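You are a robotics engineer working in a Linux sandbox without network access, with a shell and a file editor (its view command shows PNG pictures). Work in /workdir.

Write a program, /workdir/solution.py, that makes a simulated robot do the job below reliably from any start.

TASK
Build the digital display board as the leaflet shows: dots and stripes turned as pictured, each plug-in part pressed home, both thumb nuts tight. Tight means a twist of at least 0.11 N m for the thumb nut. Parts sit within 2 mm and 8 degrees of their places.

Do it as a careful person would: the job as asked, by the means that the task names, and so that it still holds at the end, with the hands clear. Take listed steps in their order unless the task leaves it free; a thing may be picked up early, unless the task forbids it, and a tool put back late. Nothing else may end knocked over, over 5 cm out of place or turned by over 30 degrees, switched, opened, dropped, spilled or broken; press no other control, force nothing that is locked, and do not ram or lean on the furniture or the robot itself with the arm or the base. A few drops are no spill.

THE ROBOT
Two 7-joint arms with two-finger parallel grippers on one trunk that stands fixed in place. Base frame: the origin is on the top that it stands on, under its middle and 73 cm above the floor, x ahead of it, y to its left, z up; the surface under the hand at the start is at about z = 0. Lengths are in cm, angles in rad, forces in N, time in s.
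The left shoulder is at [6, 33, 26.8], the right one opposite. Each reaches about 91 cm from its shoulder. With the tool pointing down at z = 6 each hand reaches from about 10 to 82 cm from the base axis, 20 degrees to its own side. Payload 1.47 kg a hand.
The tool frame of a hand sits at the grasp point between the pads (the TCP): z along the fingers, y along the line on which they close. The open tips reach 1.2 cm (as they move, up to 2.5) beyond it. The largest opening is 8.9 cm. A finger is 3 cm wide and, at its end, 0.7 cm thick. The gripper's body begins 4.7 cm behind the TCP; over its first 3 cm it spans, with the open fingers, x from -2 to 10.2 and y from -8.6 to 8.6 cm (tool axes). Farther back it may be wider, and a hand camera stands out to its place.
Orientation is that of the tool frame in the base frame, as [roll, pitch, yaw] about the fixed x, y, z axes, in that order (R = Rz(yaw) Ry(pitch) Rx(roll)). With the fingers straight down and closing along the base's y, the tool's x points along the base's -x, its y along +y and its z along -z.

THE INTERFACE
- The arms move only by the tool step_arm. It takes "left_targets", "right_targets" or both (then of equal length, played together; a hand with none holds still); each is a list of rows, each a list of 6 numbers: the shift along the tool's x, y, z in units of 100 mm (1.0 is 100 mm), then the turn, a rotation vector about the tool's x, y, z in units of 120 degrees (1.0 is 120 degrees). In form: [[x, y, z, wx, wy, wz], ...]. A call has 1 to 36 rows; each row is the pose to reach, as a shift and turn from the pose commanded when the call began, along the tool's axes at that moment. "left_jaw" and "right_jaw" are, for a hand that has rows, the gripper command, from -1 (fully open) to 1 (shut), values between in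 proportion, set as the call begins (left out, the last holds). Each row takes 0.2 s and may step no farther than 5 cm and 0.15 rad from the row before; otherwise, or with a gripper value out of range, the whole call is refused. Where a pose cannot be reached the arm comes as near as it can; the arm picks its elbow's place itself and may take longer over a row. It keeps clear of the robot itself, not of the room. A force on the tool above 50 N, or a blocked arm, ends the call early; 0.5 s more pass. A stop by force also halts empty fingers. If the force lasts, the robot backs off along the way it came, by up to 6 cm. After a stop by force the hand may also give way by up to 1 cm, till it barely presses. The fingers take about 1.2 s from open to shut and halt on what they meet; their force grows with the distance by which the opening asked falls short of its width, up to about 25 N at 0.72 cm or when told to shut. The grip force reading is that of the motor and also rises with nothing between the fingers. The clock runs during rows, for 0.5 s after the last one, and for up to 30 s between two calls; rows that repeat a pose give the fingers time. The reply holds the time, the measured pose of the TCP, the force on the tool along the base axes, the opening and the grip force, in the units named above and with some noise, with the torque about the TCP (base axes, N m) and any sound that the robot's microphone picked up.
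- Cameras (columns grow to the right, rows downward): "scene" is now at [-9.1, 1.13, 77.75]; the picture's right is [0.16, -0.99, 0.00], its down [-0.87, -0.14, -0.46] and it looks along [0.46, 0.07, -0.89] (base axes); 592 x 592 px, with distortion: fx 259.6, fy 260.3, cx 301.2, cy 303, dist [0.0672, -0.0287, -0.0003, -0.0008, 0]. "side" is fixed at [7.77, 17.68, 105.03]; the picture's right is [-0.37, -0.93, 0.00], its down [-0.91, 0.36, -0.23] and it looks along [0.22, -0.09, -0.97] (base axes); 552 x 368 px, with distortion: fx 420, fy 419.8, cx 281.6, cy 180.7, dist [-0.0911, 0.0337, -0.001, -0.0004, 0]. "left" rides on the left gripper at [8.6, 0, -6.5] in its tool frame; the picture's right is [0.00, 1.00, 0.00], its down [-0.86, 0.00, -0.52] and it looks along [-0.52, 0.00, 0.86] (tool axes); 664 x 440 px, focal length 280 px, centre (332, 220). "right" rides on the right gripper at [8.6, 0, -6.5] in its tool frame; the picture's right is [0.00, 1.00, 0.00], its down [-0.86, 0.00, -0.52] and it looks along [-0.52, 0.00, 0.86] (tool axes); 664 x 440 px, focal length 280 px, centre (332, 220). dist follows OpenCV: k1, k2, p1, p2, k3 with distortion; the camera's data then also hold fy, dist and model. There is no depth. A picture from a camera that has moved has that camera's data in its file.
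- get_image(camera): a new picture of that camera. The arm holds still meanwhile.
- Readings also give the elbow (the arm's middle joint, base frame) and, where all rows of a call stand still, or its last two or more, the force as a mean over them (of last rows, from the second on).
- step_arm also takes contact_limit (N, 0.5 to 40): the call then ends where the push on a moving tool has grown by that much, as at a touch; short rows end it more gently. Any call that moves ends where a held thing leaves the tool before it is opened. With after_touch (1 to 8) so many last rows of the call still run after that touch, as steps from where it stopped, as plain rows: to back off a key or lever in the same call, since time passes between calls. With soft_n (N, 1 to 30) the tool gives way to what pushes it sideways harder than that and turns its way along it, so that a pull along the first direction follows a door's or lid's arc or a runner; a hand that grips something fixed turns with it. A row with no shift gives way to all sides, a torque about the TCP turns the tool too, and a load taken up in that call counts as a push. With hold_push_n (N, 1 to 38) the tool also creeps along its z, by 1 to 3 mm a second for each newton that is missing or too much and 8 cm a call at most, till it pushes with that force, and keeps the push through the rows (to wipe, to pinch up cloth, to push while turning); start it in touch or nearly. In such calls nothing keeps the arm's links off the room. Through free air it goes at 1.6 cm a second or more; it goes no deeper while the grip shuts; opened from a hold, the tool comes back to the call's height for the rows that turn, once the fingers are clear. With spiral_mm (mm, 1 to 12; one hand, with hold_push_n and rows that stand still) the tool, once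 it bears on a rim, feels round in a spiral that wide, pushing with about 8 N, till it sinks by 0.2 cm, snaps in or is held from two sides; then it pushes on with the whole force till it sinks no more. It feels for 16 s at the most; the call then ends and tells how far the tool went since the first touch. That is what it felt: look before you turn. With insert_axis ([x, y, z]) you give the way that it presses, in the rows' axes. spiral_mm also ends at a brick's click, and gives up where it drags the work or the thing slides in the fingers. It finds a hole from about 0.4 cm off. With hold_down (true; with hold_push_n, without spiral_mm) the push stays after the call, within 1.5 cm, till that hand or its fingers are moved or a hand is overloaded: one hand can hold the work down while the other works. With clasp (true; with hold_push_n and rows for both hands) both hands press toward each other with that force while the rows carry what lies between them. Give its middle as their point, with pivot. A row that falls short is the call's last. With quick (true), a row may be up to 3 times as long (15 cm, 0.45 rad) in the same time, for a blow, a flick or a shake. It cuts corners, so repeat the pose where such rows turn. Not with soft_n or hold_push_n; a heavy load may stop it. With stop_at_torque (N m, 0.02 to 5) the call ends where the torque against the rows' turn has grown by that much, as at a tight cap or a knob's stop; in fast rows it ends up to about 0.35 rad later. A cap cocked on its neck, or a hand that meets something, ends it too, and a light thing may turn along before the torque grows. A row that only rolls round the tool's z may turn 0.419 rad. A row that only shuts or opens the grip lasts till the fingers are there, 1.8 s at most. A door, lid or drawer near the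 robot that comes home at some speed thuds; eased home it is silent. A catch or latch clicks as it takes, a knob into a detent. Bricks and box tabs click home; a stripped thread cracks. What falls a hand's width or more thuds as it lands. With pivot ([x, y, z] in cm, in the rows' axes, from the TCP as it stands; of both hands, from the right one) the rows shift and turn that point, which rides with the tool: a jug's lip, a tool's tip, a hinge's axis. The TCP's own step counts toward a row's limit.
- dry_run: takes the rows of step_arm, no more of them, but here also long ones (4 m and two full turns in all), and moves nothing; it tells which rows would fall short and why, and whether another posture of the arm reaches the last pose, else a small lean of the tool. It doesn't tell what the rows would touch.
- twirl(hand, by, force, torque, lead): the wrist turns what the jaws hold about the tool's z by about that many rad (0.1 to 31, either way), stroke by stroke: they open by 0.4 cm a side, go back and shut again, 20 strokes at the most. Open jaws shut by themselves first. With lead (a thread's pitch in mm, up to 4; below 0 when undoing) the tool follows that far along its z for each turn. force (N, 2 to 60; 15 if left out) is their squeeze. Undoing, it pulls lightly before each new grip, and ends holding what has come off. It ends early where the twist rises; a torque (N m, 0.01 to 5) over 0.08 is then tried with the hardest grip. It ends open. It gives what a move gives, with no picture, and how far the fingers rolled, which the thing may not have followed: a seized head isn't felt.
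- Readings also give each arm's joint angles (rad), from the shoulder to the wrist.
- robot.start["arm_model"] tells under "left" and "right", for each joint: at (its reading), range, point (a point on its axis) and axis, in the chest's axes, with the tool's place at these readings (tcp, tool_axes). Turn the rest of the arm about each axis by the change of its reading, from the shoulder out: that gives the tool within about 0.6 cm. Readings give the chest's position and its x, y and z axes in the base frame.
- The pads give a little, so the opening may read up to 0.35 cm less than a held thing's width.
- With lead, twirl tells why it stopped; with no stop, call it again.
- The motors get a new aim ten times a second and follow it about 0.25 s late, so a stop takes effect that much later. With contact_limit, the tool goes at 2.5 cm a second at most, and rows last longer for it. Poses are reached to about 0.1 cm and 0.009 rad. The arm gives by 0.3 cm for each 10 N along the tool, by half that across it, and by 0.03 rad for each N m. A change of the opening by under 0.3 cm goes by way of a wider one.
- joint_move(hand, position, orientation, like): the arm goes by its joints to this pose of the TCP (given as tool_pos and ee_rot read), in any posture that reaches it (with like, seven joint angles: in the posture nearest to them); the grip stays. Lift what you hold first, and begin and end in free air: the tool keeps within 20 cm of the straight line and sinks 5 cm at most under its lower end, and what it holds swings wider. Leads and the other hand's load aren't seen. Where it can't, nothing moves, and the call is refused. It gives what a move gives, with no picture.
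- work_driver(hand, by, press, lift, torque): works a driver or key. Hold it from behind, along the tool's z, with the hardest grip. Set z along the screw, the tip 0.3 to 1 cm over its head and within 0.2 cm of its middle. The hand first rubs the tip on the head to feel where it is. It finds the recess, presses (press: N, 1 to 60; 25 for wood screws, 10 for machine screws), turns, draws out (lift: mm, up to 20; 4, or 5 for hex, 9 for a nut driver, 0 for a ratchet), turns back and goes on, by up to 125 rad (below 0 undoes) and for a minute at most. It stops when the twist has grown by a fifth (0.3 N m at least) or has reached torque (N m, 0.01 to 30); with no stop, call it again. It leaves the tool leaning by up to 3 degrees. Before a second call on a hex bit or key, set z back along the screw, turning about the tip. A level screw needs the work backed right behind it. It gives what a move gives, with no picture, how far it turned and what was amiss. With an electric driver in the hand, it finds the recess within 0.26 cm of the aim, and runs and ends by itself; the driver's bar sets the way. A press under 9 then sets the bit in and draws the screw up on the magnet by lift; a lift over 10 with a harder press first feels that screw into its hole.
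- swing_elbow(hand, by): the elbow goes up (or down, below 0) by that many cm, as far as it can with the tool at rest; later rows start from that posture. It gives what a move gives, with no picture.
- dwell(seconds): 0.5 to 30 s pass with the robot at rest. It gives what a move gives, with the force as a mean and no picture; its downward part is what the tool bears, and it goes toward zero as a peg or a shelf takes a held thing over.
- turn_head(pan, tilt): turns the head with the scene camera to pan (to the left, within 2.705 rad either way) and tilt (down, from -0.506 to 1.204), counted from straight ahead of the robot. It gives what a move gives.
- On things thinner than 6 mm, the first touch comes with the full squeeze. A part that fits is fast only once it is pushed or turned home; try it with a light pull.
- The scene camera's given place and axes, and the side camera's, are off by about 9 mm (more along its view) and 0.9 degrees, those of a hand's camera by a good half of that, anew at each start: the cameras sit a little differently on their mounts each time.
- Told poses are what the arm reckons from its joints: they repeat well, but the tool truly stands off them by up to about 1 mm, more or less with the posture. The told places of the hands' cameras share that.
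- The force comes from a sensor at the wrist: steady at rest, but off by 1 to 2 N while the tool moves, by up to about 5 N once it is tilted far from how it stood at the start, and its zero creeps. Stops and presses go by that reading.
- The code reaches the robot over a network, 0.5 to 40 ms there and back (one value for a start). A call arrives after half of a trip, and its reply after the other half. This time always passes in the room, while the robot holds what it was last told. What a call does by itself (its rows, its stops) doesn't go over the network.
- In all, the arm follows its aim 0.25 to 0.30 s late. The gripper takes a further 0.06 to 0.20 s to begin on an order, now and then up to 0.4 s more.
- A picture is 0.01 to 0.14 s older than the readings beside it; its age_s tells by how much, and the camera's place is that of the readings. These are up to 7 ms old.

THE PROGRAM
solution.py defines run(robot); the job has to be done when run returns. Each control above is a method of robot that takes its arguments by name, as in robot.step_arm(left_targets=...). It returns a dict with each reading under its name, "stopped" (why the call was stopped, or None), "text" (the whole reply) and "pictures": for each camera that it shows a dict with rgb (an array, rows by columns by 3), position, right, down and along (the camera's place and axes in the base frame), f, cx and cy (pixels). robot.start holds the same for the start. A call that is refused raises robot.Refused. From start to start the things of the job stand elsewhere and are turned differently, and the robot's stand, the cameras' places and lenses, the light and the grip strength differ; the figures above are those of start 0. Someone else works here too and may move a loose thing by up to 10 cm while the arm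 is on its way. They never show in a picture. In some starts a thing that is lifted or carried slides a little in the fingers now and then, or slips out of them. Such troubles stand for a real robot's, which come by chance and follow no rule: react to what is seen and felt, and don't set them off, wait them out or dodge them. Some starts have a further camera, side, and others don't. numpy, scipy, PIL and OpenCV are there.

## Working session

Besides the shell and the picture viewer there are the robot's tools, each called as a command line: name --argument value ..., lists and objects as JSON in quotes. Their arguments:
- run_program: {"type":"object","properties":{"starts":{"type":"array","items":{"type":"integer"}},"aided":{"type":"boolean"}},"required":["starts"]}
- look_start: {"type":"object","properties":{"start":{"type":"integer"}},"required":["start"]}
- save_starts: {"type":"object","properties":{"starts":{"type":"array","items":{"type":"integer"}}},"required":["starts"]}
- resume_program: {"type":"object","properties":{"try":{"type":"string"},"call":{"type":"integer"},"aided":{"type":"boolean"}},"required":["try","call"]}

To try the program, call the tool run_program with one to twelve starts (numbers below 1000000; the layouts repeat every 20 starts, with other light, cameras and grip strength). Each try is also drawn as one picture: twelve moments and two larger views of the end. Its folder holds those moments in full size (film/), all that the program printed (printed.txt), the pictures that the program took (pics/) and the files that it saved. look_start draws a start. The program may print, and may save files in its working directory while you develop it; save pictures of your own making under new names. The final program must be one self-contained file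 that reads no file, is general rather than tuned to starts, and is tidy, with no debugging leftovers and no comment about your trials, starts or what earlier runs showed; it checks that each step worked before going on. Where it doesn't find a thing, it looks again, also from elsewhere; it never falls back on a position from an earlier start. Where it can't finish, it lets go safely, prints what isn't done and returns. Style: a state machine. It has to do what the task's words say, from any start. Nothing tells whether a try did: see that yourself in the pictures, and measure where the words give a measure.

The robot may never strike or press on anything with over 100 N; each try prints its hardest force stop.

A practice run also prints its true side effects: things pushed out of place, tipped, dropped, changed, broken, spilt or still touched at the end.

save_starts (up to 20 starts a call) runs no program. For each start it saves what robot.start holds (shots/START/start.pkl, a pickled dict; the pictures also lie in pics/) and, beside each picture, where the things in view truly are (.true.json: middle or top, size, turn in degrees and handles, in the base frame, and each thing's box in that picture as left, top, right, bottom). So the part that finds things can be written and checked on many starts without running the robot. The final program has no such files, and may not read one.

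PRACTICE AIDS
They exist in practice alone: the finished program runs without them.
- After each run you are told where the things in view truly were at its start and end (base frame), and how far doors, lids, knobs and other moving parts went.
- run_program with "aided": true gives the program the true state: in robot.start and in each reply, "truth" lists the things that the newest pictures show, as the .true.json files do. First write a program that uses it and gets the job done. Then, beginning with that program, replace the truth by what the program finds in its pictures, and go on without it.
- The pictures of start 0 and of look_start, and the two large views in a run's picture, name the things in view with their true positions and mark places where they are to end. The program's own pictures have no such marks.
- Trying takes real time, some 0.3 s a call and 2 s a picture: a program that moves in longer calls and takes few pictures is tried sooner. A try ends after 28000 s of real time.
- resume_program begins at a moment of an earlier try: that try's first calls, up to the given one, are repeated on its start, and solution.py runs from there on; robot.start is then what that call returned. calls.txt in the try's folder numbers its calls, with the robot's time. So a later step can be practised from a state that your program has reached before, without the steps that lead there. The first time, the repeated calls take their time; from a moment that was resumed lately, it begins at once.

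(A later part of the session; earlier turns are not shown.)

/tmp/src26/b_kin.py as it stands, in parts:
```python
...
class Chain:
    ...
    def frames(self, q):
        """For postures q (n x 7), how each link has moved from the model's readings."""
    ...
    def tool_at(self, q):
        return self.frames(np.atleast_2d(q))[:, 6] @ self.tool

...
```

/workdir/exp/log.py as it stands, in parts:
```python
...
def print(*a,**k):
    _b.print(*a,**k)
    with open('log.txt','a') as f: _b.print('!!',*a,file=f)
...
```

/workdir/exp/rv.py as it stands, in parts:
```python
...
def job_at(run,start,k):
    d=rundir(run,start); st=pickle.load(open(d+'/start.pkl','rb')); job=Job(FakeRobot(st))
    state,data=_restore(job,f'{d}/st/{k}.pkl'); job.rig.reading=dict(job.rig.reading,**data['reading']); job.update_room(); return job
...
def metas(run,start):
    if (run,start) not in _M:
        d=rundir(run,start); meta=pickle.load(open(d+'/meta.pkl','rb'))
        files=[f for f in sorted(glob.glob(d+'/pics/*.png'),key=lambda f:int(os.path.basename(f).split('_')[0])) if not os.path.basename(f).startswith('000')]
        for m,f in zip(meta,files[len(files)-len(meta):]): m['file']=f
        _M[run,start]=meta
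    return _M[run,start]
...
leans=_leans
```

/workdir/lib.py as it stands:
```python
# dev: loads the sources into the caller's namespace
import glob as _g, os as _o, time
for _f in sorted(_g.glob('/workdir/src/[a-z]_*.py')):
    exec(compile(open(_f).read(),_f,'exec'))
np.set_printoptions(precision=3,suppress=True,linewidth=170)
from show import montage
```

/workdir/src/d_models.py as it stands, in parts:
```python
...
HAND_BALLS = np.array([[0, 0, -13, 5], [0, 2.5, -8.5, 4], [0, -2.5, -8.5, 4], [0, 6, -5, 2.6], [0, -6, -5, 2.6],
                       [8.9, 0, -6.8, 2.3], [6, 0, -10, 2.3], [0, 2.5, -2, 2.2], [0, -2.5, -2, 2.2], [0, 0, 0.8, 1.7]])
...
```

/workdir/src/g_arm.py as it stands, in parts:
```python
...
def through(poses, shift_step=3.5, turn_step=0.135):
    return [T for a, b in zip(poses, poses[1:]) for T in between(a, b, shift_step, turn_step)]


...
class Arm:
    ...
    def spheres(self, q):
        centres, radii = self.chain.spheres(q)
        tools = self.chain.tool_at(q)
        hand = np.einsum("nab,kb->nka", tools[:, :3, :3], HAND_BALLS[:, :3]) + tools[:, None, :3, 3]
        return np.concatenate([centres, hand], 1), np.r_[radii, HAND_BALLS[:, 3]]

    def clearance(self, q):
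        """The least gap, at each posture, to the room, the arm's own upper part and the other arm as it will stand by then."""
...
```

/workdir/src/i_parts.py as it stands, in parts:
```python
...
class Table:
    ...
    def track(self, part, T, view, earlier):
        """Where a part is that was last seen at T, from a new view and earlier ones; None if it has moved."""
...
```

```bash
cd /workdir; sed -n 745,790p runs/032_start83/log.txt | cut -c1-200; sed -n 596,602p runs/032_start83/calls.txt | cut -c1-400; cat src/b_kin.py
```

```text
   #566 958 st r2 jaw=0.83 p=[28.71,-12.16,5.15] F=[-0.4,0.3,0.0] w=0.81  
   #567 960 st r5  p=[28.71,-12.17,7.63] F=[-0.5,0.1,-0.1] w=0.81  
[115] call 567 VERIFY cell 
   #568 pic 113 right e=[ 0.02  0.   -0.02] [-4 -2 -7]
  . shows [-0.    0.02  0.  ] m 2.1 s 0.70
[116] call 568 CHOOSE cell 
[117] call 568 INSPECT red cap 
   #569 961 st r1  p=[28.69,-12.19,11.08] F=[-0.5,0.2,-0.1] w=0.81  
   #570 963 jo r0 dq=0.03 p=[32.88,-27.27,20.03] F=[-0.8,0.3,-0.2] w=0.81  
   #571 965 jo r0 dq=0.04 p=[25.93,-41.96,25.96] F=[-0.3,0.3,-0.1] w=0.81  
   #572 971 st l22 jaw=-1.0 p=[40.34,15.38,13.89] F=[-0.3,-0.1,-0.2] w=8.88  
   #573 973 st l8 jaw=-1.0 p=[42.79,11.95,7.42] F=[0.4,0.0,-0.4] w=8.88  
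   #574 pic 114 left e=[ 0.02 -0.    0.06] [ 1  0 -1]
   #575 976 st l4  p=[44.51,3.12,7.36] F=[0.1,0.1,-0.2] w=8.88  
   #576 pic 115 left e=[-0. -0. -0.] [ 1  0 -1]
  . review red cap -> red cap [38.22  6.42  0.46] up -1.00 yaw -5 m 3.3 s 0.68 l 0 moved [ 0.07 -0.03 -0.  ]
[118] call 576 PLAN red cap 
[119] call 576 PICK red cap left cost 23.2 w 1.3 gap 0.45 -140/68/-0 > 180/-22/0 seats=False at [38.2  6.4  0.9]
   #577 982 st l14 jaw=0.51 p=[39.52,7.49,7.3] F=[0.6,0.3,-0.1] w=2.18  
   #578 984 st l6 lim=6 p=[39.5,7.53,4.86] F=[0.8,0.0,-0.1] w=2.18  
   #579 985 st l3  p=[39.49,7.52,4.88] F=[0.8,0.1,-0.1] w=2.18  
   #580 pic 116 left e=[0.01 0.04 0.02] [ 3 -3  4]
  . track [-0.02  0.01  0.  ] m 2.2 s 0.70
   #581 988 st l10 lim=4 p=[39.51,7.42,2.61] F=[0.9,0.1,0.0] w=2.18  
   #582 989 st l2 jaw=1.0 p=[39.51,7.42,2.61] F=[0.8,0.0,0.3] w=1.29  
[120] call 582 LIFT red cap 
   #583 991 st l7  p=[39.44,7.43,5.11] F=[0.7,0.1,-0.2] w=1.29  
[121] call 583 SET_DOWN red cap 
   #584 992 st l2  p=[39.39,7.41,10.41] F=[0.9,0.2,-0.5] w=1.29  
   #585 994 jo l0 dq=0.01 p=[54.52,4.71,23.28] F=[0.3,0.0,0.2] w=1.29  
   #586 996 jo l0 dq=0.10 p=[61.6,14.9,38.92] F=[0.4,-0.3,-0.2] w=1.29  
   #587 998 jo l0 dq=0.01 p=[57.41,23.92,26.32] F=[0.2,-0.5,-0.5] w=1.29  
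   REFUSED joint_move it found no way there; nothing moved [0.639, -0.208, -0.475, 2.409, 2.161, 0.298, -0.202] [0.71, -0.28, -0.55, 2.65, 2.59, -0.39, 0.63] [36.4, 34.0, 10.9]
   #588 999 jo l0 dq=0.01 p=[54.95,18.77,30.74] F=[0.3,-0.2,-0.6] w=1.29  
   #589 1000 jo l0 dq=0.01 p=[48.57,15.57,30.58] F=[0.4,0.0,-0.1] w=1.29  
   #590 1002 jo l0 dq=0.01 p=[41.4,18.34,26.63] F=[0.5,0.0,0.0] w=1.29  
   #591 1003 jo l0 dq=0.01 p=[36.0,28.07,23.82] F=[0.2,-0.6,0.2] w=1.29  
   #592 1004 jo l0 dq=0.00 p=[43.7,18.65,26.78] F=[0.4,-0.1,-0.1] w=1.29  
   #593 1006 jo l0 dq=0.01 p=[50.93,22.06,27.62] F=[0.0,-0.5,-0.2] w=1.29  
   #594 1008 jo l0 dq=0.05 p=[50.74,23.96,22.3] F=[0.2,-0.4,-0.2] w=1.29  
   #595 1010 jo l0 dq=0.02 p=[36.44,34.01,11.02] F=[0.0,-0.5,-0.3] w=1.29  
   #596 1011 st l3  p=[36.35,34.09,7.76] F=[0.2,-0.3,-0.2] w=1.29  
   #597 1013 st l9 lim=6 p=[36.34,34.0,4.11] F=[-0.2,-0.3,-0.1] w=1.29  
   #598 1016 st l23 lim=2 p=[39.07,41.76,6.32] F=[9.6,36.9,8.6] w=1.29 row 11: the force on the tool passed its limit at 94 N (the readings are from after the stop) stops so far: 1, the hardest at 94 
   #599 1017 st l2 jaw=0.51 p=[38.28,38.82,5.37] F=[0.2,-0.1,-0.3] w=2.18  stops so far: 1, the hardest at 94 N
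   #600 1019 st l5  p=[38.35,38.8,7.81] F=[0.2,-0.1,-0.1] w=2.18  stops so far: 1, the hardest at 94 N
596 1010.8 s step_arm
597 1013.3 s step_arm
598 1016.0 s step_arm
599 1017.1 s step_arm
600 1018.7 s step_arm
601 1019.9 s step_arm
602 1021.9 s dwell

# ----------------------------------------------------------------------------
# Arm kinematics
# ----------------------------------------------------------------------------


class Chain:
    """One arm's joints, from the model that the robot tells."""

    def __init__(self, model, chest):
        self.at = np.array(model["at"])
        self.low, self.high = np.array(model["range"]).T
        self.points = np.array(model["point"]) + chest
        self.axes = unit(model["axis"])
        self.tool = pose(np.array(model["tcp"]) + chest, Rotation.from_matrix(np.array(model["tool_axes"]).T).as_matrix())
        self.shoulder = self.points[0]
        self.sense = np.sign(self.axes[0, 2])
        self.balls = self._balls()

    def _balls(self):
        """Spheres round the links: (joint that carries it, centre at the model's readings, radius)."""
        upright = self.frames(np.zeros((1, 7)))[0]
        outline = [(1, 0, 0, 6, 6), (1, 0, 9, 4, 6), (2, 0, 18, 0, 6), (2, 5.2, 29.3, 3, 6), (3, 5.2, 29.3, 6.5, 5),
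                   (3, -2.5, 31, 5, 5), (3, -2.5, 39, 2, 5), (4, -2.5, 47, 0, 5), (4, -2.5, 55, 3, 5),
                   (4, -2.5, 63.5, 4, 5), (5, -10, 63.5, 0, 5), (5, -10, 70, 0, 4.5)]
        return [(j, apply(inv(upright[j]), self.shoulder + [x, s * y, z]), r)
                for j, x, z, y, r in outline for s in ((1, -1) if y else (1,))]

    def frames(self, q):
        """For postures q (n x 7), how each link has moved from the model's readings."""
        out = np.empty((len(q), 7, 4, 4))
        T = np.eye(4)
        for j in range(7):
            K = np.cross(np.eye(3), self.axes[j])
            a = (q[:, j] - self.at[j])[:, None, None]
            step = np.tile(np.eye(4), (len(q), 1, 1))
            step[:, :3, :3] += np.sin(a) * K + (1 - np.cos(a)) * (K @ K)
            step[:, :3, 3] = self.points[j] - step[:, :3, :3] @ self.points[j]
            out[:, j] = T = T @ step
        return out

    def tool_at(self, q):
        return self.frames(np.atleast_2d(q))[:, 6] @ self.tool

    def spheres(self, q):
        """Centres (n x k x 3) and radii (k) of the spheres round the links."""
        F = self.frames(np.atleast_2d(q))
        centres = np.stack([F[:, j, :3, :3] @ c + F[:, j, :3, 3] for j, c, _ in self.balls], 1)
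        return centres, np.array([r for _, _, r in self.balls])

    def solve(self, targets, q, rounds=25):
        """Postures near q (n x 7) that reach the targets (n x 4 x 4), and which of them do."""
        q = np.array(q, float)
        for _ in range(rounds):
            F = self.frames(q)
            T = F[:, 6] @ self.tool
            error = np.hstack([(targets[:, :3, 3] - T[:, :3, 3]) / 30,
                               rotvec(targets[:, :3, :3] @ T[:, :3, :3].transpose(0, 2, 1))])
            size = np.linalg.norm(error, axis=1)
            if size.max() < 3e-4:
                break
            axes = np.einsum("njab,jb->nja", F[:, :, :3, :3], self.axes)
            points = np.einsum("njab,jb->nja", F[:, :, :3, :3], self.points) + F[:, :, :3, 3]
            J = np.concatenate([np.cross(axes, T[:, None, :3, 3] - points) / 30, axes], 2)
            gain = np.linalg.solve(J.transpose(0, 2, 1) @ J + 1e-3 * np.eye(6), error[..., None])
            step = (J @ gain)[..., 0]
            q += step / np.maximum(1, np.abs(step).max(1, keepdims=True) / 0.5)
            q[:, :6] = np.clip(q[:, :6], self.low[:6], self.high[:6])
        q[:, 6] = wrap(q[:, 6], 2 * np.pi)
        return q, (size < 2e-3) & (self.slack(q) >= 0)

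    def slack(self, q):
        """How far the postures are from the nearest joint limit."""
        return np.minimum(q - self.low, self.high - q).min(-1)

    def postures(self, target):
        """Postures that reach the target with the elbow swung to different sides."""
        flange = apply(target, [0, 0, -15]) - self.shoulder
        toward = np.arctan2(flange[1], flange[0])
        bend = np.interp(np.hypot(*flange[:2]), [20, 70], [-0.5, 0.8])
        seeds = [[self.sense * (toward - swing), bend, self.sense * swing, 2.6 - bend, 0, 0.6, 0]
                 for swing in (0, 0.4, -0.4, 0.8, -0.8, 1.3, -1.3)]
        seeds += [[self.sense * toward, bend, 0, 2.6 - bend, roll, 0.3, 0] for roll in (1.2, -1.2, 2.4, -2.4)]
        seeds = np.array(seeds)
        spin = (self.tool_at(seeds)[:, :3, :3].transpose(0, 2, 1) @ target[:3, :3])
        seeds[:, 6] = self.sense * np.arctan2(spin[:, 1, 0] - spin[:, 0, 1], spin[:, 0, 0] + spin[:, 1, 1])
        q, good = self.solve(np.tile(target, (len(seeds), 1, 1)), seeds)
        return q[good]
```

```bash
cd /workdir; cat > /tmp/a.py <<'E'
from rv import *
job=job_at(32,83,121); a=job.rig.arms['left']; c=a.chain
print(c.low,c.high)
m=job.move; T=m.goal@m.hold
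print(T.round(2), leans(T))
q=np.array([0.71,-0.28,-0.55,2.65,2.59,-0.39,0.63])
way=through([c.tool_at(q)[0],T],1.0)
p,g=a.track(q,way); print(g); print(np.c_[p[0].round(2),[w[2,3].round(1) for w in way]])
print(a.clearance(p[0]).round(1))
j2=job_at(32,83,122); print(j2.rig.arms['left'].joints, leans(j2.rig.arms['left'].pose))
j2=job_at(32,83,124); print(j2.rig.arms['left'].joints, leans(j2.rig.arms['left'].pose))
print({k:v[:3,3].round(1) for k,v in zip('abcd',job.table.fixtures.values())})
E
./py /tmp/a.py; ls runs/032_start83/film | head -20
```

```text
[-3.054 -2.025 -3.054 -0.052 -3.054 -1.658 -3.054] [3.054 2.059 3.054 3.159 3.054 3.107 3.054]
[[-0.92  0.    0.38 36.38]
 [ 0.    1.   -0.   34.  ]
 [-0.38  0.   -0.92  2.87]
 [ 0.    0.    0.    1.  ]] 180/-22/0
[ True]
[[ 0.7  -0.25 -0.55  2.66  2.58 -0.35  0.64 10.1 ]
 [ 0.69 -0.22 -0.54  2.67  2.58 -0.32  0.66  9.2 ]
 [ 0.68 -0.19 -0.52  2.68  2.57 -0.28  0.67  8.3 ]
 [ 0.65 -0.16 -0.5   2.69  2.56 -0.24  0.69  7.4 ]
 [ 0.61 -0.13 -0.45  2.7   2.54 -0.2   0.72  6.5 ]
 [ 0.51 -0.09 -0.35  2.71  2.53 -0.16  0.74  5.6 ]
 [ 0.31 -0.05 -0.17  2.7   2.6  -0.12  0.66  4.7 ]
 [ 0.17 -0.01 -0.09  2.68  2.79 -0.09  0.43  3.8 ]
 [ 0.15  0.02 -0.11  2.67  2.89 -0.06  0.29  2.9 ]]
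[5.4 6.  6.6 7.3 8.1 8.7 8.7 8.7 8.8]
[ 0.356 -0.103 -0.415  2.618  2.744 -0.194  0.457] -171/-25/-0
[ 0.562 -0.197 -0.513  2.611  2.704 -0.323  0.541] -173/-23/-1
{'a': array([ 51.6, -11. ,   0. ]), 'b': array([33. , -7.7,  0. ]), 'c': array([33.2, 19. ,  0. ]), 'd': array([ 24.7, -35.7,   0. ])}
00_0s.png
01_49s.png
02_108s.png
03_175s.png
04_285s.png
05_396s.png
06_607s.png
07_793s.png
08_982s.png
09_1209s.png
10_1438s.png
11_1718s.png
```

```bash
cd /workdir; for s in 98 89 140 81; do echo == $s; awk '/SEAT short chip/,/CHOOSE short chip/' runs/032_start$s/log.txt | cut -c1-170 | tail -14; done; cat > /tmp/a.py <<'E'
from rv import *
for s in (98,89,140,81,93,88):
    M=metas(32,s); out=[]
    for i,m in enumerate(M):
        for x in m['truth'] or []:
            if x['name']=='short chip' and x['centre'][2]>1.9: out.append((i,m['tag'].split()[0],x['centre'],x['tilt']))
    print(s,out[:2],sorted({(o[2][2],o[3]) for o in out}))
E
./py /tmp/a.py
```

```text
== 98
[59] call 235 SEAT short chip 
   #236 427 st l16  p=[31.76,-7.4,8.45] F=[-0.3,-0.4,-0.3] w=1.0  
   #237 428 st l6 lim=6 p=[31.74,-7.42,6.33] F=[-0.3,-0.6,-0.3] w=1.0  
   #238 pic 56 left e=[-0.03 -0.06  0.07] [ 2 -3 -1]
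   #239 430 st l6  p=[31.77,-7.36,5.98] F=[-0.3,-0.5,-0.3] w=1.0  
   #240 434 st l18 lim=9.0 p=[31.77,-7.36,5.31] F=[0.5,0.0,-1.7] w=1.0 row 14: touch heard: snap
  . push 0.2 True
   #241 435 st l2 jaw=0.68 p=[31.77,-7.4,5.4] F=[-0.4,-0.4,-0.4] w=1.4  
   #242 437 st l5  p=[31.78,-7.34,7.89] F=[-0.4,-0.7,0.1] w=1.4  
[60] call 242 VERIFY short chip 
   #243 pic 57 left e=[0.01 0.   0.08] [ 0 -1  1]
[61] call 243 CHOOSE short chip 
== 89
[51] call 228 SEAT short chip 
   #229 414 st l13  p=[26.3,-2.39,8.05] F=[0.2,-0.4,0.1] w=1.99  
   #230 416 st l6 lim=6 p=[26.32,-2.38,5.96] F=[0.2,-0.3,0.3] w=1.99  
   #231 pic 53 left e=[-0.01 -0.03  0.05] [-1  0  5]
   #232 417 st l6  p=[26.32,-2.4,5.59] F=[0.1,-0.4,0.5] w=1.99  
   #233 421 st l18 lim=9.0 p=[26.33,-2.35,4.92] F=[1.1,0.0,-1.3] w=1.99 row 14: touch heard: snap
  . push 0.16 True
   #234 422 st l2 jaw=0.45 p=[26.33,-2.37,5.06] F=[0.2,-0.3,0.4] w=2.39  
   #235 423 st l5  p=[26.32,-2.33,7.49] F=[0.1,-0.4,0.3] w=2.39  
[52] call 235 VERIFY short chip 
   #236 pic 54 left e=[0.03 0.03 0.07] [ 2  0 -4]
[53] call 236 CHOOSE short chip 
== 140
   #212 379 st l23  p=[33.45,3.73,11.08] F=[-0.6,0.0,-0.2] w=2.0  
   #213 381 st l5  p=[31.85,2.6,8.06] F=[-0.4,0.0,-0.2] w=2.0  
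   #214 383 st l6 lim=6 p=[31.86,2.59,5.98] F=[-0.7,0.0,-0.2] w=2.0  
   #215 pic 53 left e=[-0.04  0.05  0.05] [-6 -2 -3]
   #216 384 st l6  p=[31.88,2.45,5.64] F=[-0.3,0.1,0.0] w=2.0  
   #217 387 st l18 lim=9.0 p=[31.89,2.46,5.14] F=[-0.7,0.3,0.5] w=2.0 row 12: touch 
  . push 0.36 False
   #218 390 st l2 n=14.0 mm=4 axi=[3.002811489210138e-19,-4.122636034467167e-19,0.9999999999999999] p=[31.86,2.53,4.78] F=[-1.1,0.9,1.1] w=2.0 row 2: it sank and bears ag
  . spiral 0.0 [-0.01 -0.02] True
   #219 391 st l2 jaw=0.45 p=[31.87,2.52,4.78] F=[-0.5,0.2,0.0] w=2.4  
   #220 393 st l5  p=[31.89,2.48,7.33] F=[-0.6,0.2,-0.2] w=2.4  
[52] call 220 VERIFY short chip 
   #221 pic 54 left e=[ 0.03 -0.04  0.05] [-2 -3 -1]
[53] call 221 CHOOSE short chip 
== 81
[74] call 287 SEAT short chip 
   #288 520 st l23  p=[24.18,-4.12,10.99] F=[-0.1,0.2,-0.2] w=0.99  
   #289 522 st l10  p=[26.74,-2.34,8.03] F=[-0.3,0.2,0.0] w=0.99  
   #290 524 st l6 lim=6 p=[26.72,-2.34,5.95] F=[0.0,0.3,-0.1] w=0.99  
   #291 pic 64 left e=[ 0.    0.01 -0.  ] [-2 -1 -3]
   #292 526 st l6  p=[26.71,-2.27,5.63] F=[0.0,0.1,-0.1] w=0.99  
   #293 529 st l18 lim=9.0 p=[26.73,-2.36,4.87] F=[0.4,-0.7,-2.3] w=0.99 row 15: touch heard: snap
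  . push 0.07 True
   #294 531 st l2 jaw=0.68 p=[26.74,-2.29,4.96] F=[-0.1,0.2,-0.4] w=1.4  
   #295 532 st l5  p=[26.73,-2.29,7.51] F=[-0.1,0.1,-0.2] w=1.4  
[75] call 295 VERIFY short chip 
   #296 pic 65 left e=[-0.   -0.    0.14] [-4  0  4]
[76] call 296 CHOOSE short chip 
98 [(56, 'SEAT', [31.8, -7.4, 3.3], 1), (57, 'VERIFY', [31.8, -7.4, 2.3], 1)] [(2.3, 1), (3.3, 1)]
89 [(53, 'SEAT', [26.7, -2.4, 3.3], 0), (54, 'VERIFY', [26.8, -2.4, 2.3], 0)] [(2.3, 0), (2.3, 1), (3.3, 0)]
140 [(53, 'SEAT', [31.8, 2.6, 3.3], 0), (54, 'VERIFY', [31.8, 2.6, 2.1], 0)] [(2.1, 0), (3.3, 0)]
81 [(64, 'SEAT', [26.7, -2.4, 3.3], 0), (65, 'VERIFY', [26.8, -2.4, 2.2], 0)] [(2.2, 0), (3.3, 0)]
93 [(60, 'SEAT', [31.8, -12.3, 3.4], 0), (61, 'VERIFY', [31.8, -12.4, 2.2], 1)] [(2.2, 0), (2.2, 1), (3.4, 0)]
88 [(59, 'SEAT', [31.8, -2.3, 3.3], 0), (60, 'VERIFY', [31.8, -2.4, 2.2], 1)] [(2.2, 0), (2.2, 1), (3.3, 0)]
```

```bash
cd /workdir; cat > /tmp/a.py <<'E'
from rv import *
import re
job=job_at(32,83,121); a=job.rig.arms['left']; c=a.chain
def sig(c,q):
    q=np.atleast_2d(q); F=c.frames(q); T=F[:,6]@c.tool
    axes = np.einsum("njab,jb->nja", F[:, :, :3, :3], c.axes)
    points = np.einsum("njab,jb->nja", F[:, :, :3, :3], c.points) + F[:, :, :3, 3]
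    J = np.concatenate([np.cross(axes, T[:, None, :3, 3] - points) / 30, axes], 2)
    return np.linalg.svd(J,compute_uv=False)[:,-1]
m=job.move; T=m.goal@m.hold
q=np.array([0.71,-0.28,-0.55,2.65,2.59,-0.39,0.63])
way=through([c.tool_at(q)[0],T],1.0)
p,g=a.track(q,way); print(sig(c,p[0]).round(3))
S=[]
for s in (96, 98, 140, 81, 87, 88, 91, 92, 83, 93, 89, 97):
    for m in metas(32,s): S.append(sig(job.rig.arms[m['cam']].chain,m['q'][m['cam']])[0])
print(np.quantile(S,[0,.005,.01,.02,.05,.1,.25,.5,.75]).round(3))
for f in sorted(glob.glob('runs/032_*/log.txt')):
    arm='left'
    for l in open(f):
        k=re.match(r'\s+#\d+ \d+ \w\w ([lr])',l)
        if 'REFUSED joint' in l:
            A=[eval(x) for x in re.findall(r'\[[^\]]*\]',l)]
            for arm in job.arms:
                if np.linalg.norm(arm.chain.tool_at(np.array(A[1]))[0,:3,3]-A[2])<2: break
            P=np.linspace(A[0],A[1],20); sg=sig(arm.chain,P); TT=arm.chain.tool_at(P)[:,:3,3]
            cen,rad=arm.spheres(P); hand=len(rad)-len(HAND_BALLS)-4
            own=(np.linalg.norm(cen[:, hand:, None] - cen[:, None, :5], axis=-1) - rad[hand:, None] - rad[:5]).min()
            print(f[14:17],arm.name[0],f'sig {sg[0]:.2f} {sg.min():.2f} {sg[-1]:.2f} q6 {A[0][5]:.1f}>{A[1][5]:.1f} sink {min(TT[0,2],TT[-1,2])-TT[:,2].min():.1f} dev {np.linalg.norm(TT-np.linspace(TT[0],TT[-1],20),axis=1).max():.1f} own {own:.1f} dq7 {A[1][6]-A[0][6]:.1f}',A[2])
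E
./py /tmp/a.py
```

```text
[0.123 0.105 0.087 0.068 0.049 0.032 0.022 0.023 0.037]
[0.075 0.115 0.14  0.176 0.235 0.275 0.32  0.363 0.396]
140 l sig 0.12 0.06 0.06 q6 -0.4>-0.3 sink 0.0 dev 1.1 own 8.8 dq7 0.9 [43.1, 6.5, 23.4]
140 l sig 0.07 0.07 0.24 q6 -0.3>0.3 sink 0.0 dev 3.3 own 14.1 dq7 0.9 [36.3, -2.6, 27.2]
81/ l sig 0.09 0.05 0.22 q6 -0.3>0.4 sink 0.0 dev 2.8 own 10.1 dq7 0.8 [42.7, 6.9, 32.7]
81/ l sig 0.09 0.03 0.19 q6 -0.3>0.3 sink 0.0 dev 3.5 own 10.1 dq7 0.3 [45.6, 12.0, 31.8]
81/ l sig 0.05 0.02 0.20 q6 -0.3>0.3 sink 0.0 dev 2.4 own 8.7 dq7 0.4 [48.7, 26.2, 30.2]
81/ l sig 0.05 0.01 0.17 q6 -0.3>0.3 sink 0.0 dev 1.5 own 8.7 dq7 1.0 [44.8, 19.2, 18.6]
81/ l sig 0.05 0.00 0.17 q6 -0.3>0.3 sink 0.0 dev 1.0 own 8.7 dq7 0.7 [47.2, 20.3, 29.4]
81/ l sig 0.05 0.02 0.20 q6 -0.3>0.3 sink 0.0 dev 2.3 own 8.7 dq7 0.5 [48.7, 26.0, 30.3]
81/ l sig 0.15 0.15 0.25 q6 -0.5>-0.9 sink 0.3 dev 1.9 own 1.6 dq7 -0.1 [18.2, 22.4, 11.0]
81/ l sig 0.17 0.17 0.25 q6 -0.5>-0.9 sink 0.1 dev 2.6 own 1.6 dq7 -0.1 [18.2, 22.4, 11.0]
81/ l sig 0.13 0.13 0.25 q6 -0.4>-0.9 sink 0.4 dev 3.1 own 1.6 dq7 -0.0 [18.2, 22.4, 11.0]
81/ l sig 0.43 0.42 0.43 q6 1.8>1.5 sink 0.2 dev 4.2 own 16.9 dq7 -2.3 [40.5, 14.6, 24.1]
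81/ l sig 0.43 0.42 0.43 q6 1.8>1.6 sink 0.1 dev 4.0 own 17.5 dq7 -2.3 [40.6, 15.2, 24.4]
81/ r sig 0.36 0.36 0.48 q6 1.2>1.0 sink 0.0 dev 2.7 own 4.4 dq7 5.2 [23.8, -11.3, 10.9]
81/ r sig 0.04 0.01 0.19 q6 -0.3>0.3 sink 0.0 dev 3.8 own 16.4 dq7 0.3 [42.9, 1.1, 16.2]
81/ r sig 0.04 0.04 0.20 q6 -0.2>0.3 sink 0.0 dev 4.0 own 18.9 dq7 0.3 [44.8, 2.9, 26.3]
83/ l sig 0.05 0.02 0.22 q6 -0.3>0.4 sink 0.0 dev 3.3 own 16.8 dq7 0.4 [28.6, -15.4, 19.1]
83/ l sig 0.05 0.05 0.23 q6 -0.3>0.4 sink 0.0 dev 4.0 own 19.6 dq7 0.4 [29.5, -17.1, 29.7]
83/ l sig 0.19 0.08 0.14 q6 0.3>-0.4 sink 0.0 dev 3.0 own 7.8 dq7 0.8 [36.4, 34.0, 10.9]
87/ l sig 0.12 0.04 0.18 q6 -0.3>0.3 sink 0.0 dev 4.4 own 9.2 dq7 -0.0 [41.4, 4.7, 31.4]
87/ l sig 0.12 0.12 0.44 q6 -0.3>-0.9 sink 0.8 dev 4.5 own 0.8 dq7 0.0 [15.3, 16.8, 14.9]
87/ l sig 0.17 0.01 0.21 q6 -0.6>0.3 sink 0.0 dev 5.7 own 17.6 dq7 -0.0 [44.1, 4.1, 45.8]
87/ l sig 0.17 0.07 0.07 q6 -0.6>-0.3 sink 0.0 dev 2.0 own 17.6 dq7 -0.0 [22.6, -15.9, 43.5]
87/ l sig 0.07 0.07 0.27 q6 -0.3>0.3 sink 0.0 dev 2.3 own 19.7 dq7 -0.0 [30.2, -8.1, 54.0]
87/ l sig 0.07 0.07 0.25 q6 -0.3>0.3 sink 0.0 dev 3.5 own 19.5 dq7 -0.0 [42.8, 2.6, 47.5]
87/ l sig 0.07 0.07 0.23 q6 -0.3>0.3 sink 0.0 dev 3.1 own 19.7 dq7 -0.0 [33.8, -9.7, 40.8]
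88/ l sig 0.06 0.01 0.33 q6 -0.3>0.6 sink 0.0 dev 1.8 own 15.2 dq7 -0.5 [27.7, 0.7, 11.0]
89/ l sig 0.05 0.02 0.22 q6 -0.3>0.4 sink 0.0 dev 3.6 own 17.2 dq7 0.3 [33.0, -13.3, 19.2]
89/ l sig 0.05 0.05 0.23 q6 -0.3>0.4 sink 0.0 dev 4.2 own 19.8 dq7 0.3 [34.0, -15.0, 29.9]
89/ l sig 0.05 0.05 0.23 q6 -0.3>0.3 sink 0.0 dev 1.7 own 19.5 dq7 0.0 [43.5, 0.1, 41.1]
89/ l sig 0.05 0.04 0.20 q6 -0.3>0.3 sink 0.0 dev 2.8 own 19.8 dq7 0.2 [35.1, -13.8, 35.2]
89/ l sig 0.18 0.02 0.07 q6 0.3>-0.3 sink 0.0 dev 2.4 own 11.3 dq7 0.6 [25.5, 0.3, 15.7]
89/ l sig 0.19 0.04 0.08 q6 0.3>-0.3 sink 0.0 dev 2.5 own 12.7 dq7 0.6 [27.8, -1.5, 22.6]
89/ l sig 0.18 0.03 0.08 q6 0.3>-0.3 sink 0.0 dev 3.2 own 9.3 dq7 0.3 [29.4, 4.8, 19.2]
89/ l sig 0.20 0.01 0.11 q6 0.3>-0.5 sink 0.0 dev 2.7 own 17.3 dq7 0.5 [50.2, 3.3, 23.1]
91/ l sig 0.16 0.07 0.07 q6 -0.5>-0.3 sink 0.0 dev 1.6 own 7.6 dq7 -0.1 [39.2, 3.0, 24.5]
91/ l sig 0.10 0.10 0.25 q6 -0.3>0.3 sink 0.0 dev 3.6 own 11.8 dq7 -0.2 [32.7, -3.3, 27.3]
91/ l sig 0.14 0.06 0.19 q6 -0.3>0.3 sink 0.0 dev 4.0 own 10.5 dq7 -0.4 [44.6, 6.6, 34.3]
91/ l sig 0.11 0.01 0.20 q6 -0.5>0.3 sink 0.0 dev 2.0 own 17.8 dq7 -1.3 [56.1, 6.3, 26.5]
91/ l sig 0.11 0.01 0.20 q6 -0.5>0.3 sink 0.0 dev 1.9 own 17.8 dq7 -0.4 [52.0, 19.6, 19.0]
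92/ l sig 0.11 0.04 0.19 q6 -0.4>0.3 sink 0.0 dev 2.7 own 12.7 dq7 -0.3 [11.8, -17.3, 37.9]
92/ l sig 0.11 0.04 0.18 q6 -0.4>0.3 sink 0.0 dev 2.7 own 12.7 dq7 -0.1 [23.6, -10.9, 30.6]
92/ l sig 0.12 0.04 0.19 q6 -0.4>0.3 sink 0.0 dev 3.2 own 15.6 dq7 -0.2 [13.9, -17.7, 35.4]
92/ l sig 0.12 0.05 0.19 q6 -0.4>0.3 sink 0.0 dev 3.0 own 15.6 dq7 -0.2 [13.9, -17.8, 35.3]
92/ l sig 0.07 0.04 0.23 q6 -0.4>0.3 sink 0.0 dev 2.3 own 18.9 dq7 -0.2 [20.5, -14.8, 52.0]
92/ l sig 0.07 0.04 0.23 q6 -0.4>0.3 sink 0.0 dev 2.5 own 18.7 dq7 -0.1 [30.1, -8.6, 45.4]
92/ l sig 0.07 0.05 0.20 q6 -0.4>0.3 sink 0.0 dev 5.3 own 18.9 dq7 -0.2 [21.9, -18.5, 35.1]
92/ l sig 0.07 0.05 0.26 q6 -0.4>0.3 sink 0.0 dev 4.0 own 18.9 dq7 -0.2 [21.8, -13.6, 56.5]
92/ l sig 0.07 0.04 0.23 q6 -0.4>0.3 sink 0.0 dev 2.5 own 18.7 dq7 -0.1 [30.1, -8.6, 45.4]
92/ l sig 0.07 0.05 0.20 q6 -0.4>0.3 sink 0.0 dev 4.5 own 18.9 dq7 -0.3 [22.1, -18.5, 34.5]
92/ l sig 0.07 0.05 0.26 q6 -0.4>0.3 sink 0.0 dev 3.2 own 18.9 dq7 -0.3 [23.3, -13.9, 55.1]
92/ l sig 0.07 0.04 0.23 q6 -0.4>0.3 sink 0.0 dev 2.5 own 18.7 dq7 -0.1 [30.1, -8.6, 45.4]
92/ l sig 0.07 0.07 0.24 q6 -0.3>0.3 sink 0.0 dev 5.1 own 13.5 dq7 -0.2 [37.7, 0.3, 26.7]
92/ l sig 0.34 0.34 0.38 q6 1.1>1.0 sink 0.0 dev 0.5 own 5.7 dq7 -5.4 [25.9, 38.1, 11.0]
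92/ l sig 0.21 0.03 0.05 q6 0.3>-0.3 sink 0.0 dev 2.0 own 6.7 dq7 0.9 [45.2, 34.0, 21.0]
92/ l sig 0.20 0.00 0.05 q6 0.3>-0.3 sink 0.0 dev 1.7 own 10.2 dq7 0.8 [46.1, 36.8, 28.9]
92/ l sig 0.18 0.03 0.07 q6 0.3>-0.3 sink 0.0 dev 2.2 own 13.2 dq7 0.6 [44.3, 40.1, 18.5]
92/ r sig 0.09 0.02 0.17 q6 -0.4>0.3 sink 0.0 dev 2.8 own 8.9 dq7 1.0 [20.3, 6.1, 17.3]
92/ r sig 0.04 0.01 0.19 q6 -0.3>0.3 sink 0.0 dev 1.7 own 12.2 dq7 0.6 [22.0, 8.8, 35.3]
92/ r sig 0.04 0.01 0.20 q6 -0.3>0.3 sink 0.0 dev 1.8 own 12.2 dq7 0.2 [34.3, 2.8, 30.7]
92/ r sig 0.04 0.00 0.19 q6 -0.3>0.3 sink 0.0 dev 2.2 own 11.8 dq7 0.9 [23.8, 7.3, 23.5]
92/ r sig 0.04 0.01 0.19 q6 -0.3>0.3 sink 0.0 dev 1.7 own 12.2 dq7 0.7 [23.5, 8.8, 33.4]
92/ r sig 0.04 0.01 0.20 q6 -0.3>0.3 sink 0.0 dev 1.8 own 12.2 dq7 0.4 [34.3, 2.8, 30.7]
92/ r sig 0.04 0.01 0.19 q6 -0.3>0.3 sink 0.0 dev 2.2 own 12.2 dq7 0.8 [24.7, 7.0, 24.2]
92/ r sig 0.04 0.01 0.19 q6 -0.3>0.3 sink 0.0 dev 1.7 own 12.2 dq7 0.6 [23.8, 8.4, 34.3]
92/ r sig 0.04 0.01 0.20 q6 -0.3>0.3 sink 0.0 dev 1.8 own 12.2 dq7 0.4 [34.3, 2.8, 30.7]
92/ r sig 0.04 0.00 0.19 q6 -0.3>0.3 sink 0.0 dev 2.2 own 11.7 dq7 0.9 [23.8, 7.4, 23.5]
92/ r sig 0.04 0.01 0.19 q6 -0.3>0.3 sink 0.0 dev 1.7 own 12.2 dq7 0.7 [23.4, 8.8, 33.4]
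92/ r sig 0.04 0.01 0.20 q6 -0.3>0.3 sink 0.0 dev 1.8 own 12.2 dq7 0.4 [34.3, 2.8, 30.7]
92/ l sig 0.04 0.01 0.18 q6 -0.3>0.3 sink 0.0 dev 1.9 own 11.7 dq7 -0.8 [35.1, -0.7, 23.7]
92/ r sig 0.04 0.01 0.19 q6 -0.3>0.3 sink 0.0 dev 1.3 own 12.3 dq7 -0.6 [32.5, 3.1, 33.7]
92/ r sig 0.04 0.01 0.20 q6 -0.3>0.3 sink 0.0 dev 1.9 own 12.3 dq7 -0.4 [34.3, 2.9, 30.8]
92/ l sig 0.04 0.01 0.19 q6 -0.3>0.3 sink 0.0 dev 1.9 own 11.1 dq7 -0.8 [34.8, -0.5, 23.5]
92/ r sig 0.04 0.01 0.19 q6 -0.3>0.3 sink 0.0 dev 1.4 own 12.3 dq7 -0.6 [32.3, 3.2, 33.4]
92/ r sig 0.04 0.01 0.20 q6 -0.3>0.3 sink 0.0 dev 1.9 own 12.3 dq7 -0.4 [34.3, 2.9, 30.8]
92/ l sig 0.04 0.01 0.18 q6 -0.3>0.3 sink 0.0 dev 1.8 own 12.2 dq7 -0.9 [35.5, -1.0, 24.3]
92/ r sig 0.04 0.01 0.18 q6 -0.3>0.3 sink 0.0 dev 1.3 own 12.3 dq7 -0.7 [32.6, 2.9, 34.3]
92/ r sig 0.04 0.01 0.20 q6 -0.3>0.3 sink 0.0 dev 1.9 own 12.3 dq7 -0.4 [34.3, 2.9, 30.8]
92/ r sig 0.04 0.01 0.18 q6 -0.3>0.3 sink 0.0 dev 1.8 own 12.2 dq7 -0.9 [35.6, -1.0, 24.3]
92/ r sig 0.04 0.01 0.18 q6 -0.3>0.3 sink 0.0 dev 1.3 own 12.3 dq7 -0.7 [32.6, 2.9, 34.4]
92/ r sig 0.04 0.01 0.20 q6 -0.3>0.3 sink 0.0 dev 1.9 own 12.3 dq7 -0.4 [34.3, 2.9, 30.8]
92/ l sig 0.04 0.01 0.19 q6 -0.3>0.3 sink 0.0 dev 2.1 own 11.6 dq7 0.8 [34.1, 0.1, 23.7]
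92/ r sig 0.04 0.01 0.19 q6 -0.3>0.3 sink 0.0 dev 1.5 own 12.3 dq7 0.6 [31.6, 3.7, 33.8]
92/ r sig 0.04 0.01 0.20 q6 -0.3>0.3 sink 0.0 dev 1.9 own 12.3 dq7 0.4 [34.3, 2.9, 30.8]
92/ l sig 0.04 0.01 0.18 q6 -0.3>0.3 sink 0.0 dev 2.1 own 12.1 dq7 0.8 [34.4, -0.1, 24.4]
92/ r sig 0.04 0.01 0.19 q6 -0.3>0.3 sink 0.0 dev 1.4 own 12.3 dq7 0.6 [31.6, 3.5, 34.4]
92/ r sig 0.04 0.01 0.20 q6 -0.3>0.3 sink 0.0 dev 1.9 own 12.3 dq7 0.4 [34.3, 2.9, 30.8]
92/ l sig 0.04 0.01 0.19 q6 -0.3>0.3 sink 0.0 dev 2.1 own 11.3 dq7 0.9 [33.8, 0.4, 23.6]
92/ r sig 0.04 0.01 0.19 q6 -0.3>0.3 sink 0.0 dev 1.5 own 12.3 dq7 0.6 [31.5, 3.9, 33.5]
92/ r sig 0.04 0.01 0.20 q6 -0.3>0.3 sink 0.0 dev 1.9 own 12.3 dq7 0.4 [34.3, 2.9, 30.8]
92/ l sig 0.04 0.01 0.19 q6 -0.3>0.3 sink 0.0 dev 2.1 own 11.2 dq7 0.9 [33.8, 0.5, 23.6]
92/ r sig 0.04 0.01 0.19 q6 -0.3>0.3 sink 0.0 dev 1.6 own 12.3 dq7 0.7 [31.4, 3.9, 33.5]
92/ r sig 0.04 0.01 0.20 q6 -0.3>0.3 sink 0.0 dev 1.9 own 12.3 dq7 0.4 [34.3, 2.9, 30.8]
92/ r sig 0.04 0.01 0.19 q6 -0.3>0.3 sink 0.0 dev 2.1 own 10.7 dq7 0.8 [25.7, 4.7, 24.0]
92/ r sig 0.04 0.01 0.19 q6 -0.3>0.3 sink 0.0 dev 1.6 own 12.3 dq7 0.6 [24.8, 6.7, 33.8]
92/ r sig 0.04 0.01 0.20 q6 -0.3>0.3 sink 0.0 dev 1.9 own 12.3 dq7 0.4 [34.3, 2.9, 30.8]
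92/ r sig 0.04 0.01 0.18 q6 -0.3>0.3 sink 0.0 dev 2.0 own 11.3 dq7 0.7 [26.0, 4.6, 24.6]
92/ r sig 0.04 0.01 0.19 q6 -0.3>0.3 sink 0.0 dev 1.6 own 12.3 dq7 0.5 [24.8, 6.6, 34.5]
92/ r sig 0.04 0.01 0.20 q6 -0.3>0.3 sink 0.0 dev 1.9 own 12.3 dq7 0.4 [34.3, 2.9, 30.8]
92/ r sig 0.04 0.01 0.19 q6 -0.3>0.3 sink 0.0 dev 2.2 own 10.3 dq7 0.8 [25.5, 4.8, 23.8]
92/ r sig 0.04 0.01 0.19 q6 -0.3>0.3 sink 0.0 dev 1.7 own 12.0 dq7 0.6 [24.8, 6.9, 33.6]
92/ r sig 0.04 0.01 0.20 q6 -0.3>0.3 sink 0.0 dev 1.9 own 12.3 dq7 0.4 [34.3, 2.9, 30.8]
92/ r sig 0.04 0.00 0.19 q6 -0.3>0.3 sink 0.0 dev 2.3 own 10.1 dq7 0.8 [25.4, 5.0, 23.9]
92/ r sig 0.04 0.01 0.20 q6 -0.3>0.3 sink 0.0 dev 1.8 own 11.9 dq7 0.6 [24.8, 6.9, 33.6]
92/ r sig 0.04 0.01 0.20 q6 -0.3>0.3 sink 0.0 dev 1.9 own 12.3 dq7 0.4 [34.3, 2.9, 30.8]
92/ l sig 0.04 0.01 0.18 q6 -0.3>0.3 sink 0.0 dev 1.9 own 10.9 dq7 -0.0 [34.1, -0.8, 23.5]
92/ r sig 0.11 0.05 0.05 q6 -0.4>-0.3 sink 0.0 dev 1.6 own 10.4 dq7 -0.7 [49.6, -15.8, 23.3]
92/ r sig 0.07 0.07 0.23 q6 -0.3>0.3 sink 0.0 dev 4.2 own 15.1 dq7 -0.8 [37.6, 2.5, 27.2]
93/ l sig 0.43 0.43 0.48 q6 1.5>1.3 sink 1.1 dev 1.9 own 2.8 dq7 -1.4 [11.8, 11.7, 10.7]
93/ r sig 0.45 0.45 0.45 q6 1.3>1.5 sink 0.2 dev 0.9 own 1.4 dq7 -0.2 [7.3, -43.5, 10.6]
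93/ r sig 0.48 0.45 0.45 q6 1.3>1.5 sink 0.0 dev 2.4 own 1.4 dq7 -0.2 [7.3, -43.5, 10.6]
93/ r sig 0.49 0.45 0.45 q6 1.4>1.5 sink 0.0 dev 0.8 own 1.4 dq7 -0.1 [7.3, -43.5, 10.6]
93/ r sig 0.28 0.15 0.15 q6 1.5>1.5 sink 0.0 dev 0.1 own 1.7 dq7 0.0 [7.3, -43.5, 10.6]
93/ r sig 0.28 0.15 0.15 q6 1.5>1.5 sink 0.0 dev 0.3 own 1.7 dq7 0.0 [7.3, -43.5, 10.6]
93/ r sig 0.38 0.15 0.15 q6 1.3>1.5 sink 0.0 dev 2.7 own 1.7 dq7 0.0 [7.3, -43.5, 10.6]
96/ r sig 0.13 0.13 0.27 q6 -0.3>-0.9 sink 0.2 dev 3.9 own 0.1 dq7 0.7 [15.0, -21.3, 11.0]
96/ r sig 0.14 0.14 0.27 q6 -0.4>-0.9 sink 0.1 dev 4.8 own 0.1 dq7 0.7 [15.0, -21.3, 11.0]
96/ r sig 0.13 0.13 0.27 q6 -0.4>-0.9 sink 0.4 dev 3.2 own 0.1 dq7 0.3 [15.0, -21.3, 11.0]
96/ r sig 0.36 0.24 0.24 q6 1.3>1.4 sink 0.0 dev 0.3 own 1.3 dq7 -1.8 [3.0, -42.8, 10.7]
96/ r sig 0.37 0.24 0.24 q6 1.4>1.4 sink 0.0 dev 0.5 own 1.3 dq7 -1.4 [3.0, -42.8, 10.7]
96/ r sig 0.35 0.24 0.24 q6 1.4>1.4 sink 0.0 dev 1.7 own 1.3 dq7 -0.9 [3.0, -42.8, 10.7]
98/ l sig 0.08 0.02 0.18 q6 -0.4>0.3 sink 0.0 dev 3.3 own 15.9 dq7 0.3 [54.2, 2.1, 25.3]
98/ l sig 0.08 0.02 0.19 q6 -0.4>0.3 sink 0.0 dev 3.6 own 15.9 dq7 0.3 [53.1, 0.7, 45.8]
98/ l sig 0.08 0.03 0.18 q6 -0.4>0.3 sink 0.0 dev 3.4 own 15.9 dq7 0.1 [54.6, 19.2, 28.8]
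98/ l sig 0.08 0.04 0.04 q6 -0.4>-0.3 sink 0.0 dev 0.9 own 15.9 dq7 0.2 [45.7, -5.9, 29.2]
98/ l sig 0.04 0.02 0.20 q6 -0.3>0.3 sink 0.0 dev 2.0 own 21.7 dq7 0.3 [52.6, -4.2, 47.4]
98/ l sig 0.04 0.02 0.20 q6 -0.3>0.3 sink 0.0 dev 2.6 own 20.6 dq7 0.1 [55.2, 12.2, 36.9]
98/ l sig 0.04 0.02 0.19 q6 -0.3>0.3 sink 0.0 dev 3.3 own 21.7 dq7 0.5 [51.4, -10.6, 29.3]
98/ l sig 0.04 0.02 0.20 q6 -0.3>0.3 sink 0.0 dev 2.4 own 21.7 dq7 0.5 [48.5, -10.2, 52.2]
98/ l sig 0.04 0.02 0.20 q6 -0.3>0.3 sink 0.0 dev 2.6 own 20.6 dq7 0.2 [55.2, 12.2, 36.9]
98/ l sig 0.04 0.02 0.19 q6 -0.3>0.3 sink 0.0 dev 2.9 own 21.7 dq7 0.2 [54.3, -4.2, 31.4]
98/ l sig 0.04 0.02 0.19 q6 -0.3>0.3 sink 0.0 dev 1.7 own 21.7 dq7 0.2 [53.8, -1.9, 44.2]
98/ l sig 0.04 0.02 0.20 q6 -0.3>0.3 sink 0.0 dev 2.6 own 20.6 dq7 0.1 [55.2, 12.2, 36.9]
98/ r sig 0.34 0.34 0.41 q6 1.3>0.8 sink 0.5 dev 8.0 own 6.0 dq7 -4.6 [36.3, -15.5, 10.9]
98/ r sig 0.34 0.34 0.49 q6 1.3>1.0 sink 0.0 dev 2.8 own 6.0 dq7 -2.3 [25.7, -8.7, 22.4]
```

```bash
cd /workdir; cat > /tmp/a.py <<'E'
from rv import *
job=job_at(32,83,121); a=job.rig.arms['left']; c=a.chain
def sig(c,q):
    q=np.atleast_2d(q); F=c.frames(q); T=F[:,6]@c.tool
    axes = np.einsum("njab,jb->nja", F[:, :, :3, :3], c.axes)
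    points = np.einsum("njab,jb->nja", F[:, :, :3, :3], c.points) + F[:, :, :3, 3]
    J = np.concatenate([np.cross(axes, T[:, None, :3, 3] - points) / 30, axes], 2)
    return np.linalg.svd(J,compute_uv=False)[:,-1]
print('min over q6 of sigma; rows q2, columns q5 0..3')
for q4 in (2.0,2.6):
  for q2 in (-0.9,-.6,-.3,0,.3,.6):
    print(q4,q2,[float(min(sig(c,[[0,q2,0,q4,q5,q6,0] for q6 in np.arange(-.7,.7,.03)])).round(2)) for q5 in np.arange(0,3.1,.5)])
Q=np.array([m['q'][m['cam']] for s in (96, 98, 140, 81, 87, 88, 91, 92, 83, 93, 89, 97) for m in metas(32,s)])
tags=np.array([m['tag'].split()[0] for s in (96, 98, 140, 81, 87, 88, 91, 92, 83, 93, 89, 97) for m in metas(32,s)])
for t in sorted(set(tags)): print(t,(tags==t).sum(),((Q[:,5]<0)&(tags==t)).sum(),((Q[:,5]>0)&(Q[:,5]<.3)&(tags==t)).sum())
print(Q[Q[:,5]<0][::4,[1,3,4,5]].round(1).tolist())
E
./py /tmp/a.py
```

```text
min over q6 of sigma; rows q2, columns q5 0..3
2.0 -0.9 [0.31, 0.26, 0.16, 0.02, 0.12, 0.24, 0.31]
2.0 -0.6 [0.22, 0.19, 0.12, 0.02, 0.09, 0.18, 0.22]
2.0 -0.3 [0.12, 0.1, 0.06, 0.01, 0.05, 0.09, 0.11]
2.0 0 [0.01, 0.0, 0.0, 0.0, 0.01, 0.0, 0.01]
2.0 0.3 [0.11, 0.09, 0.05, 0.01, 0.04, 0.08, 0.11]
2.0 0.6 [0.22, 0.17, 0.1, 0.01, 0.07, 0.15, 0.21]
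2.6 -0.9 [0.28, 0.24, 0.15, 0.02, 0.12, 0.23, 0.28]
2.6 -0.6 [0.21, 0.18, 0.11, 0.01, 0.08, 0.17, 0.21]
2.6 -0.3 [0.12, 0.1, 0.06, 0.01, 0.04, 0.09, 0.12]
2.6 0 [0.0, 0.01, 0.0, 0.0, 0.0, 0.01, 0.0]
2.6 0.3 [0.14, 0.11, 0.06, 0.01, 0.04, 0.1, 0.14]
2.6 0.6 [0.27, 0.21, 0.11, 0.01, 0.08, 0.19, 0.27]
ALIGN 82 0 0
CALIBRATE 240 0 0
FINAL_CHECK 96 0 0
INSPECT 656 30 0
PICK 262 21 2
SEARCH 40 0 0
SEAT 213 2 2
SHOW 139 0 1
SURVEY 12 0 0
TIGHTEN 40 0 0
VERIFY 273 2 1
[[-0.3, 2.7, -2.7, -0.6], [0.0, 2.7, 2.4, -0.6], [-0.4, 2.8, -2.5, -0.6], [-0.3, 2.8, 2.6, -0.6], [0.6, 2.1, 0.2, -0.1], [-0.5, 2.8, 2.4, -0.7], [0.7, 2.8, -0.3, -1.3], [-0.3, 2.7, 2.7, -0.6], [-0.7, 2.6, -2.6, -0.6], [1.0, 2.1, -0.1, -0.3], [-0.3, 2.6, -2.7, -0.6], [-0.2, 2.6, -2.7, -0.6], [-0.2, 2.6, -2.7, -0.6], [1.4, 2.0, 0.5, -0.6]]
```

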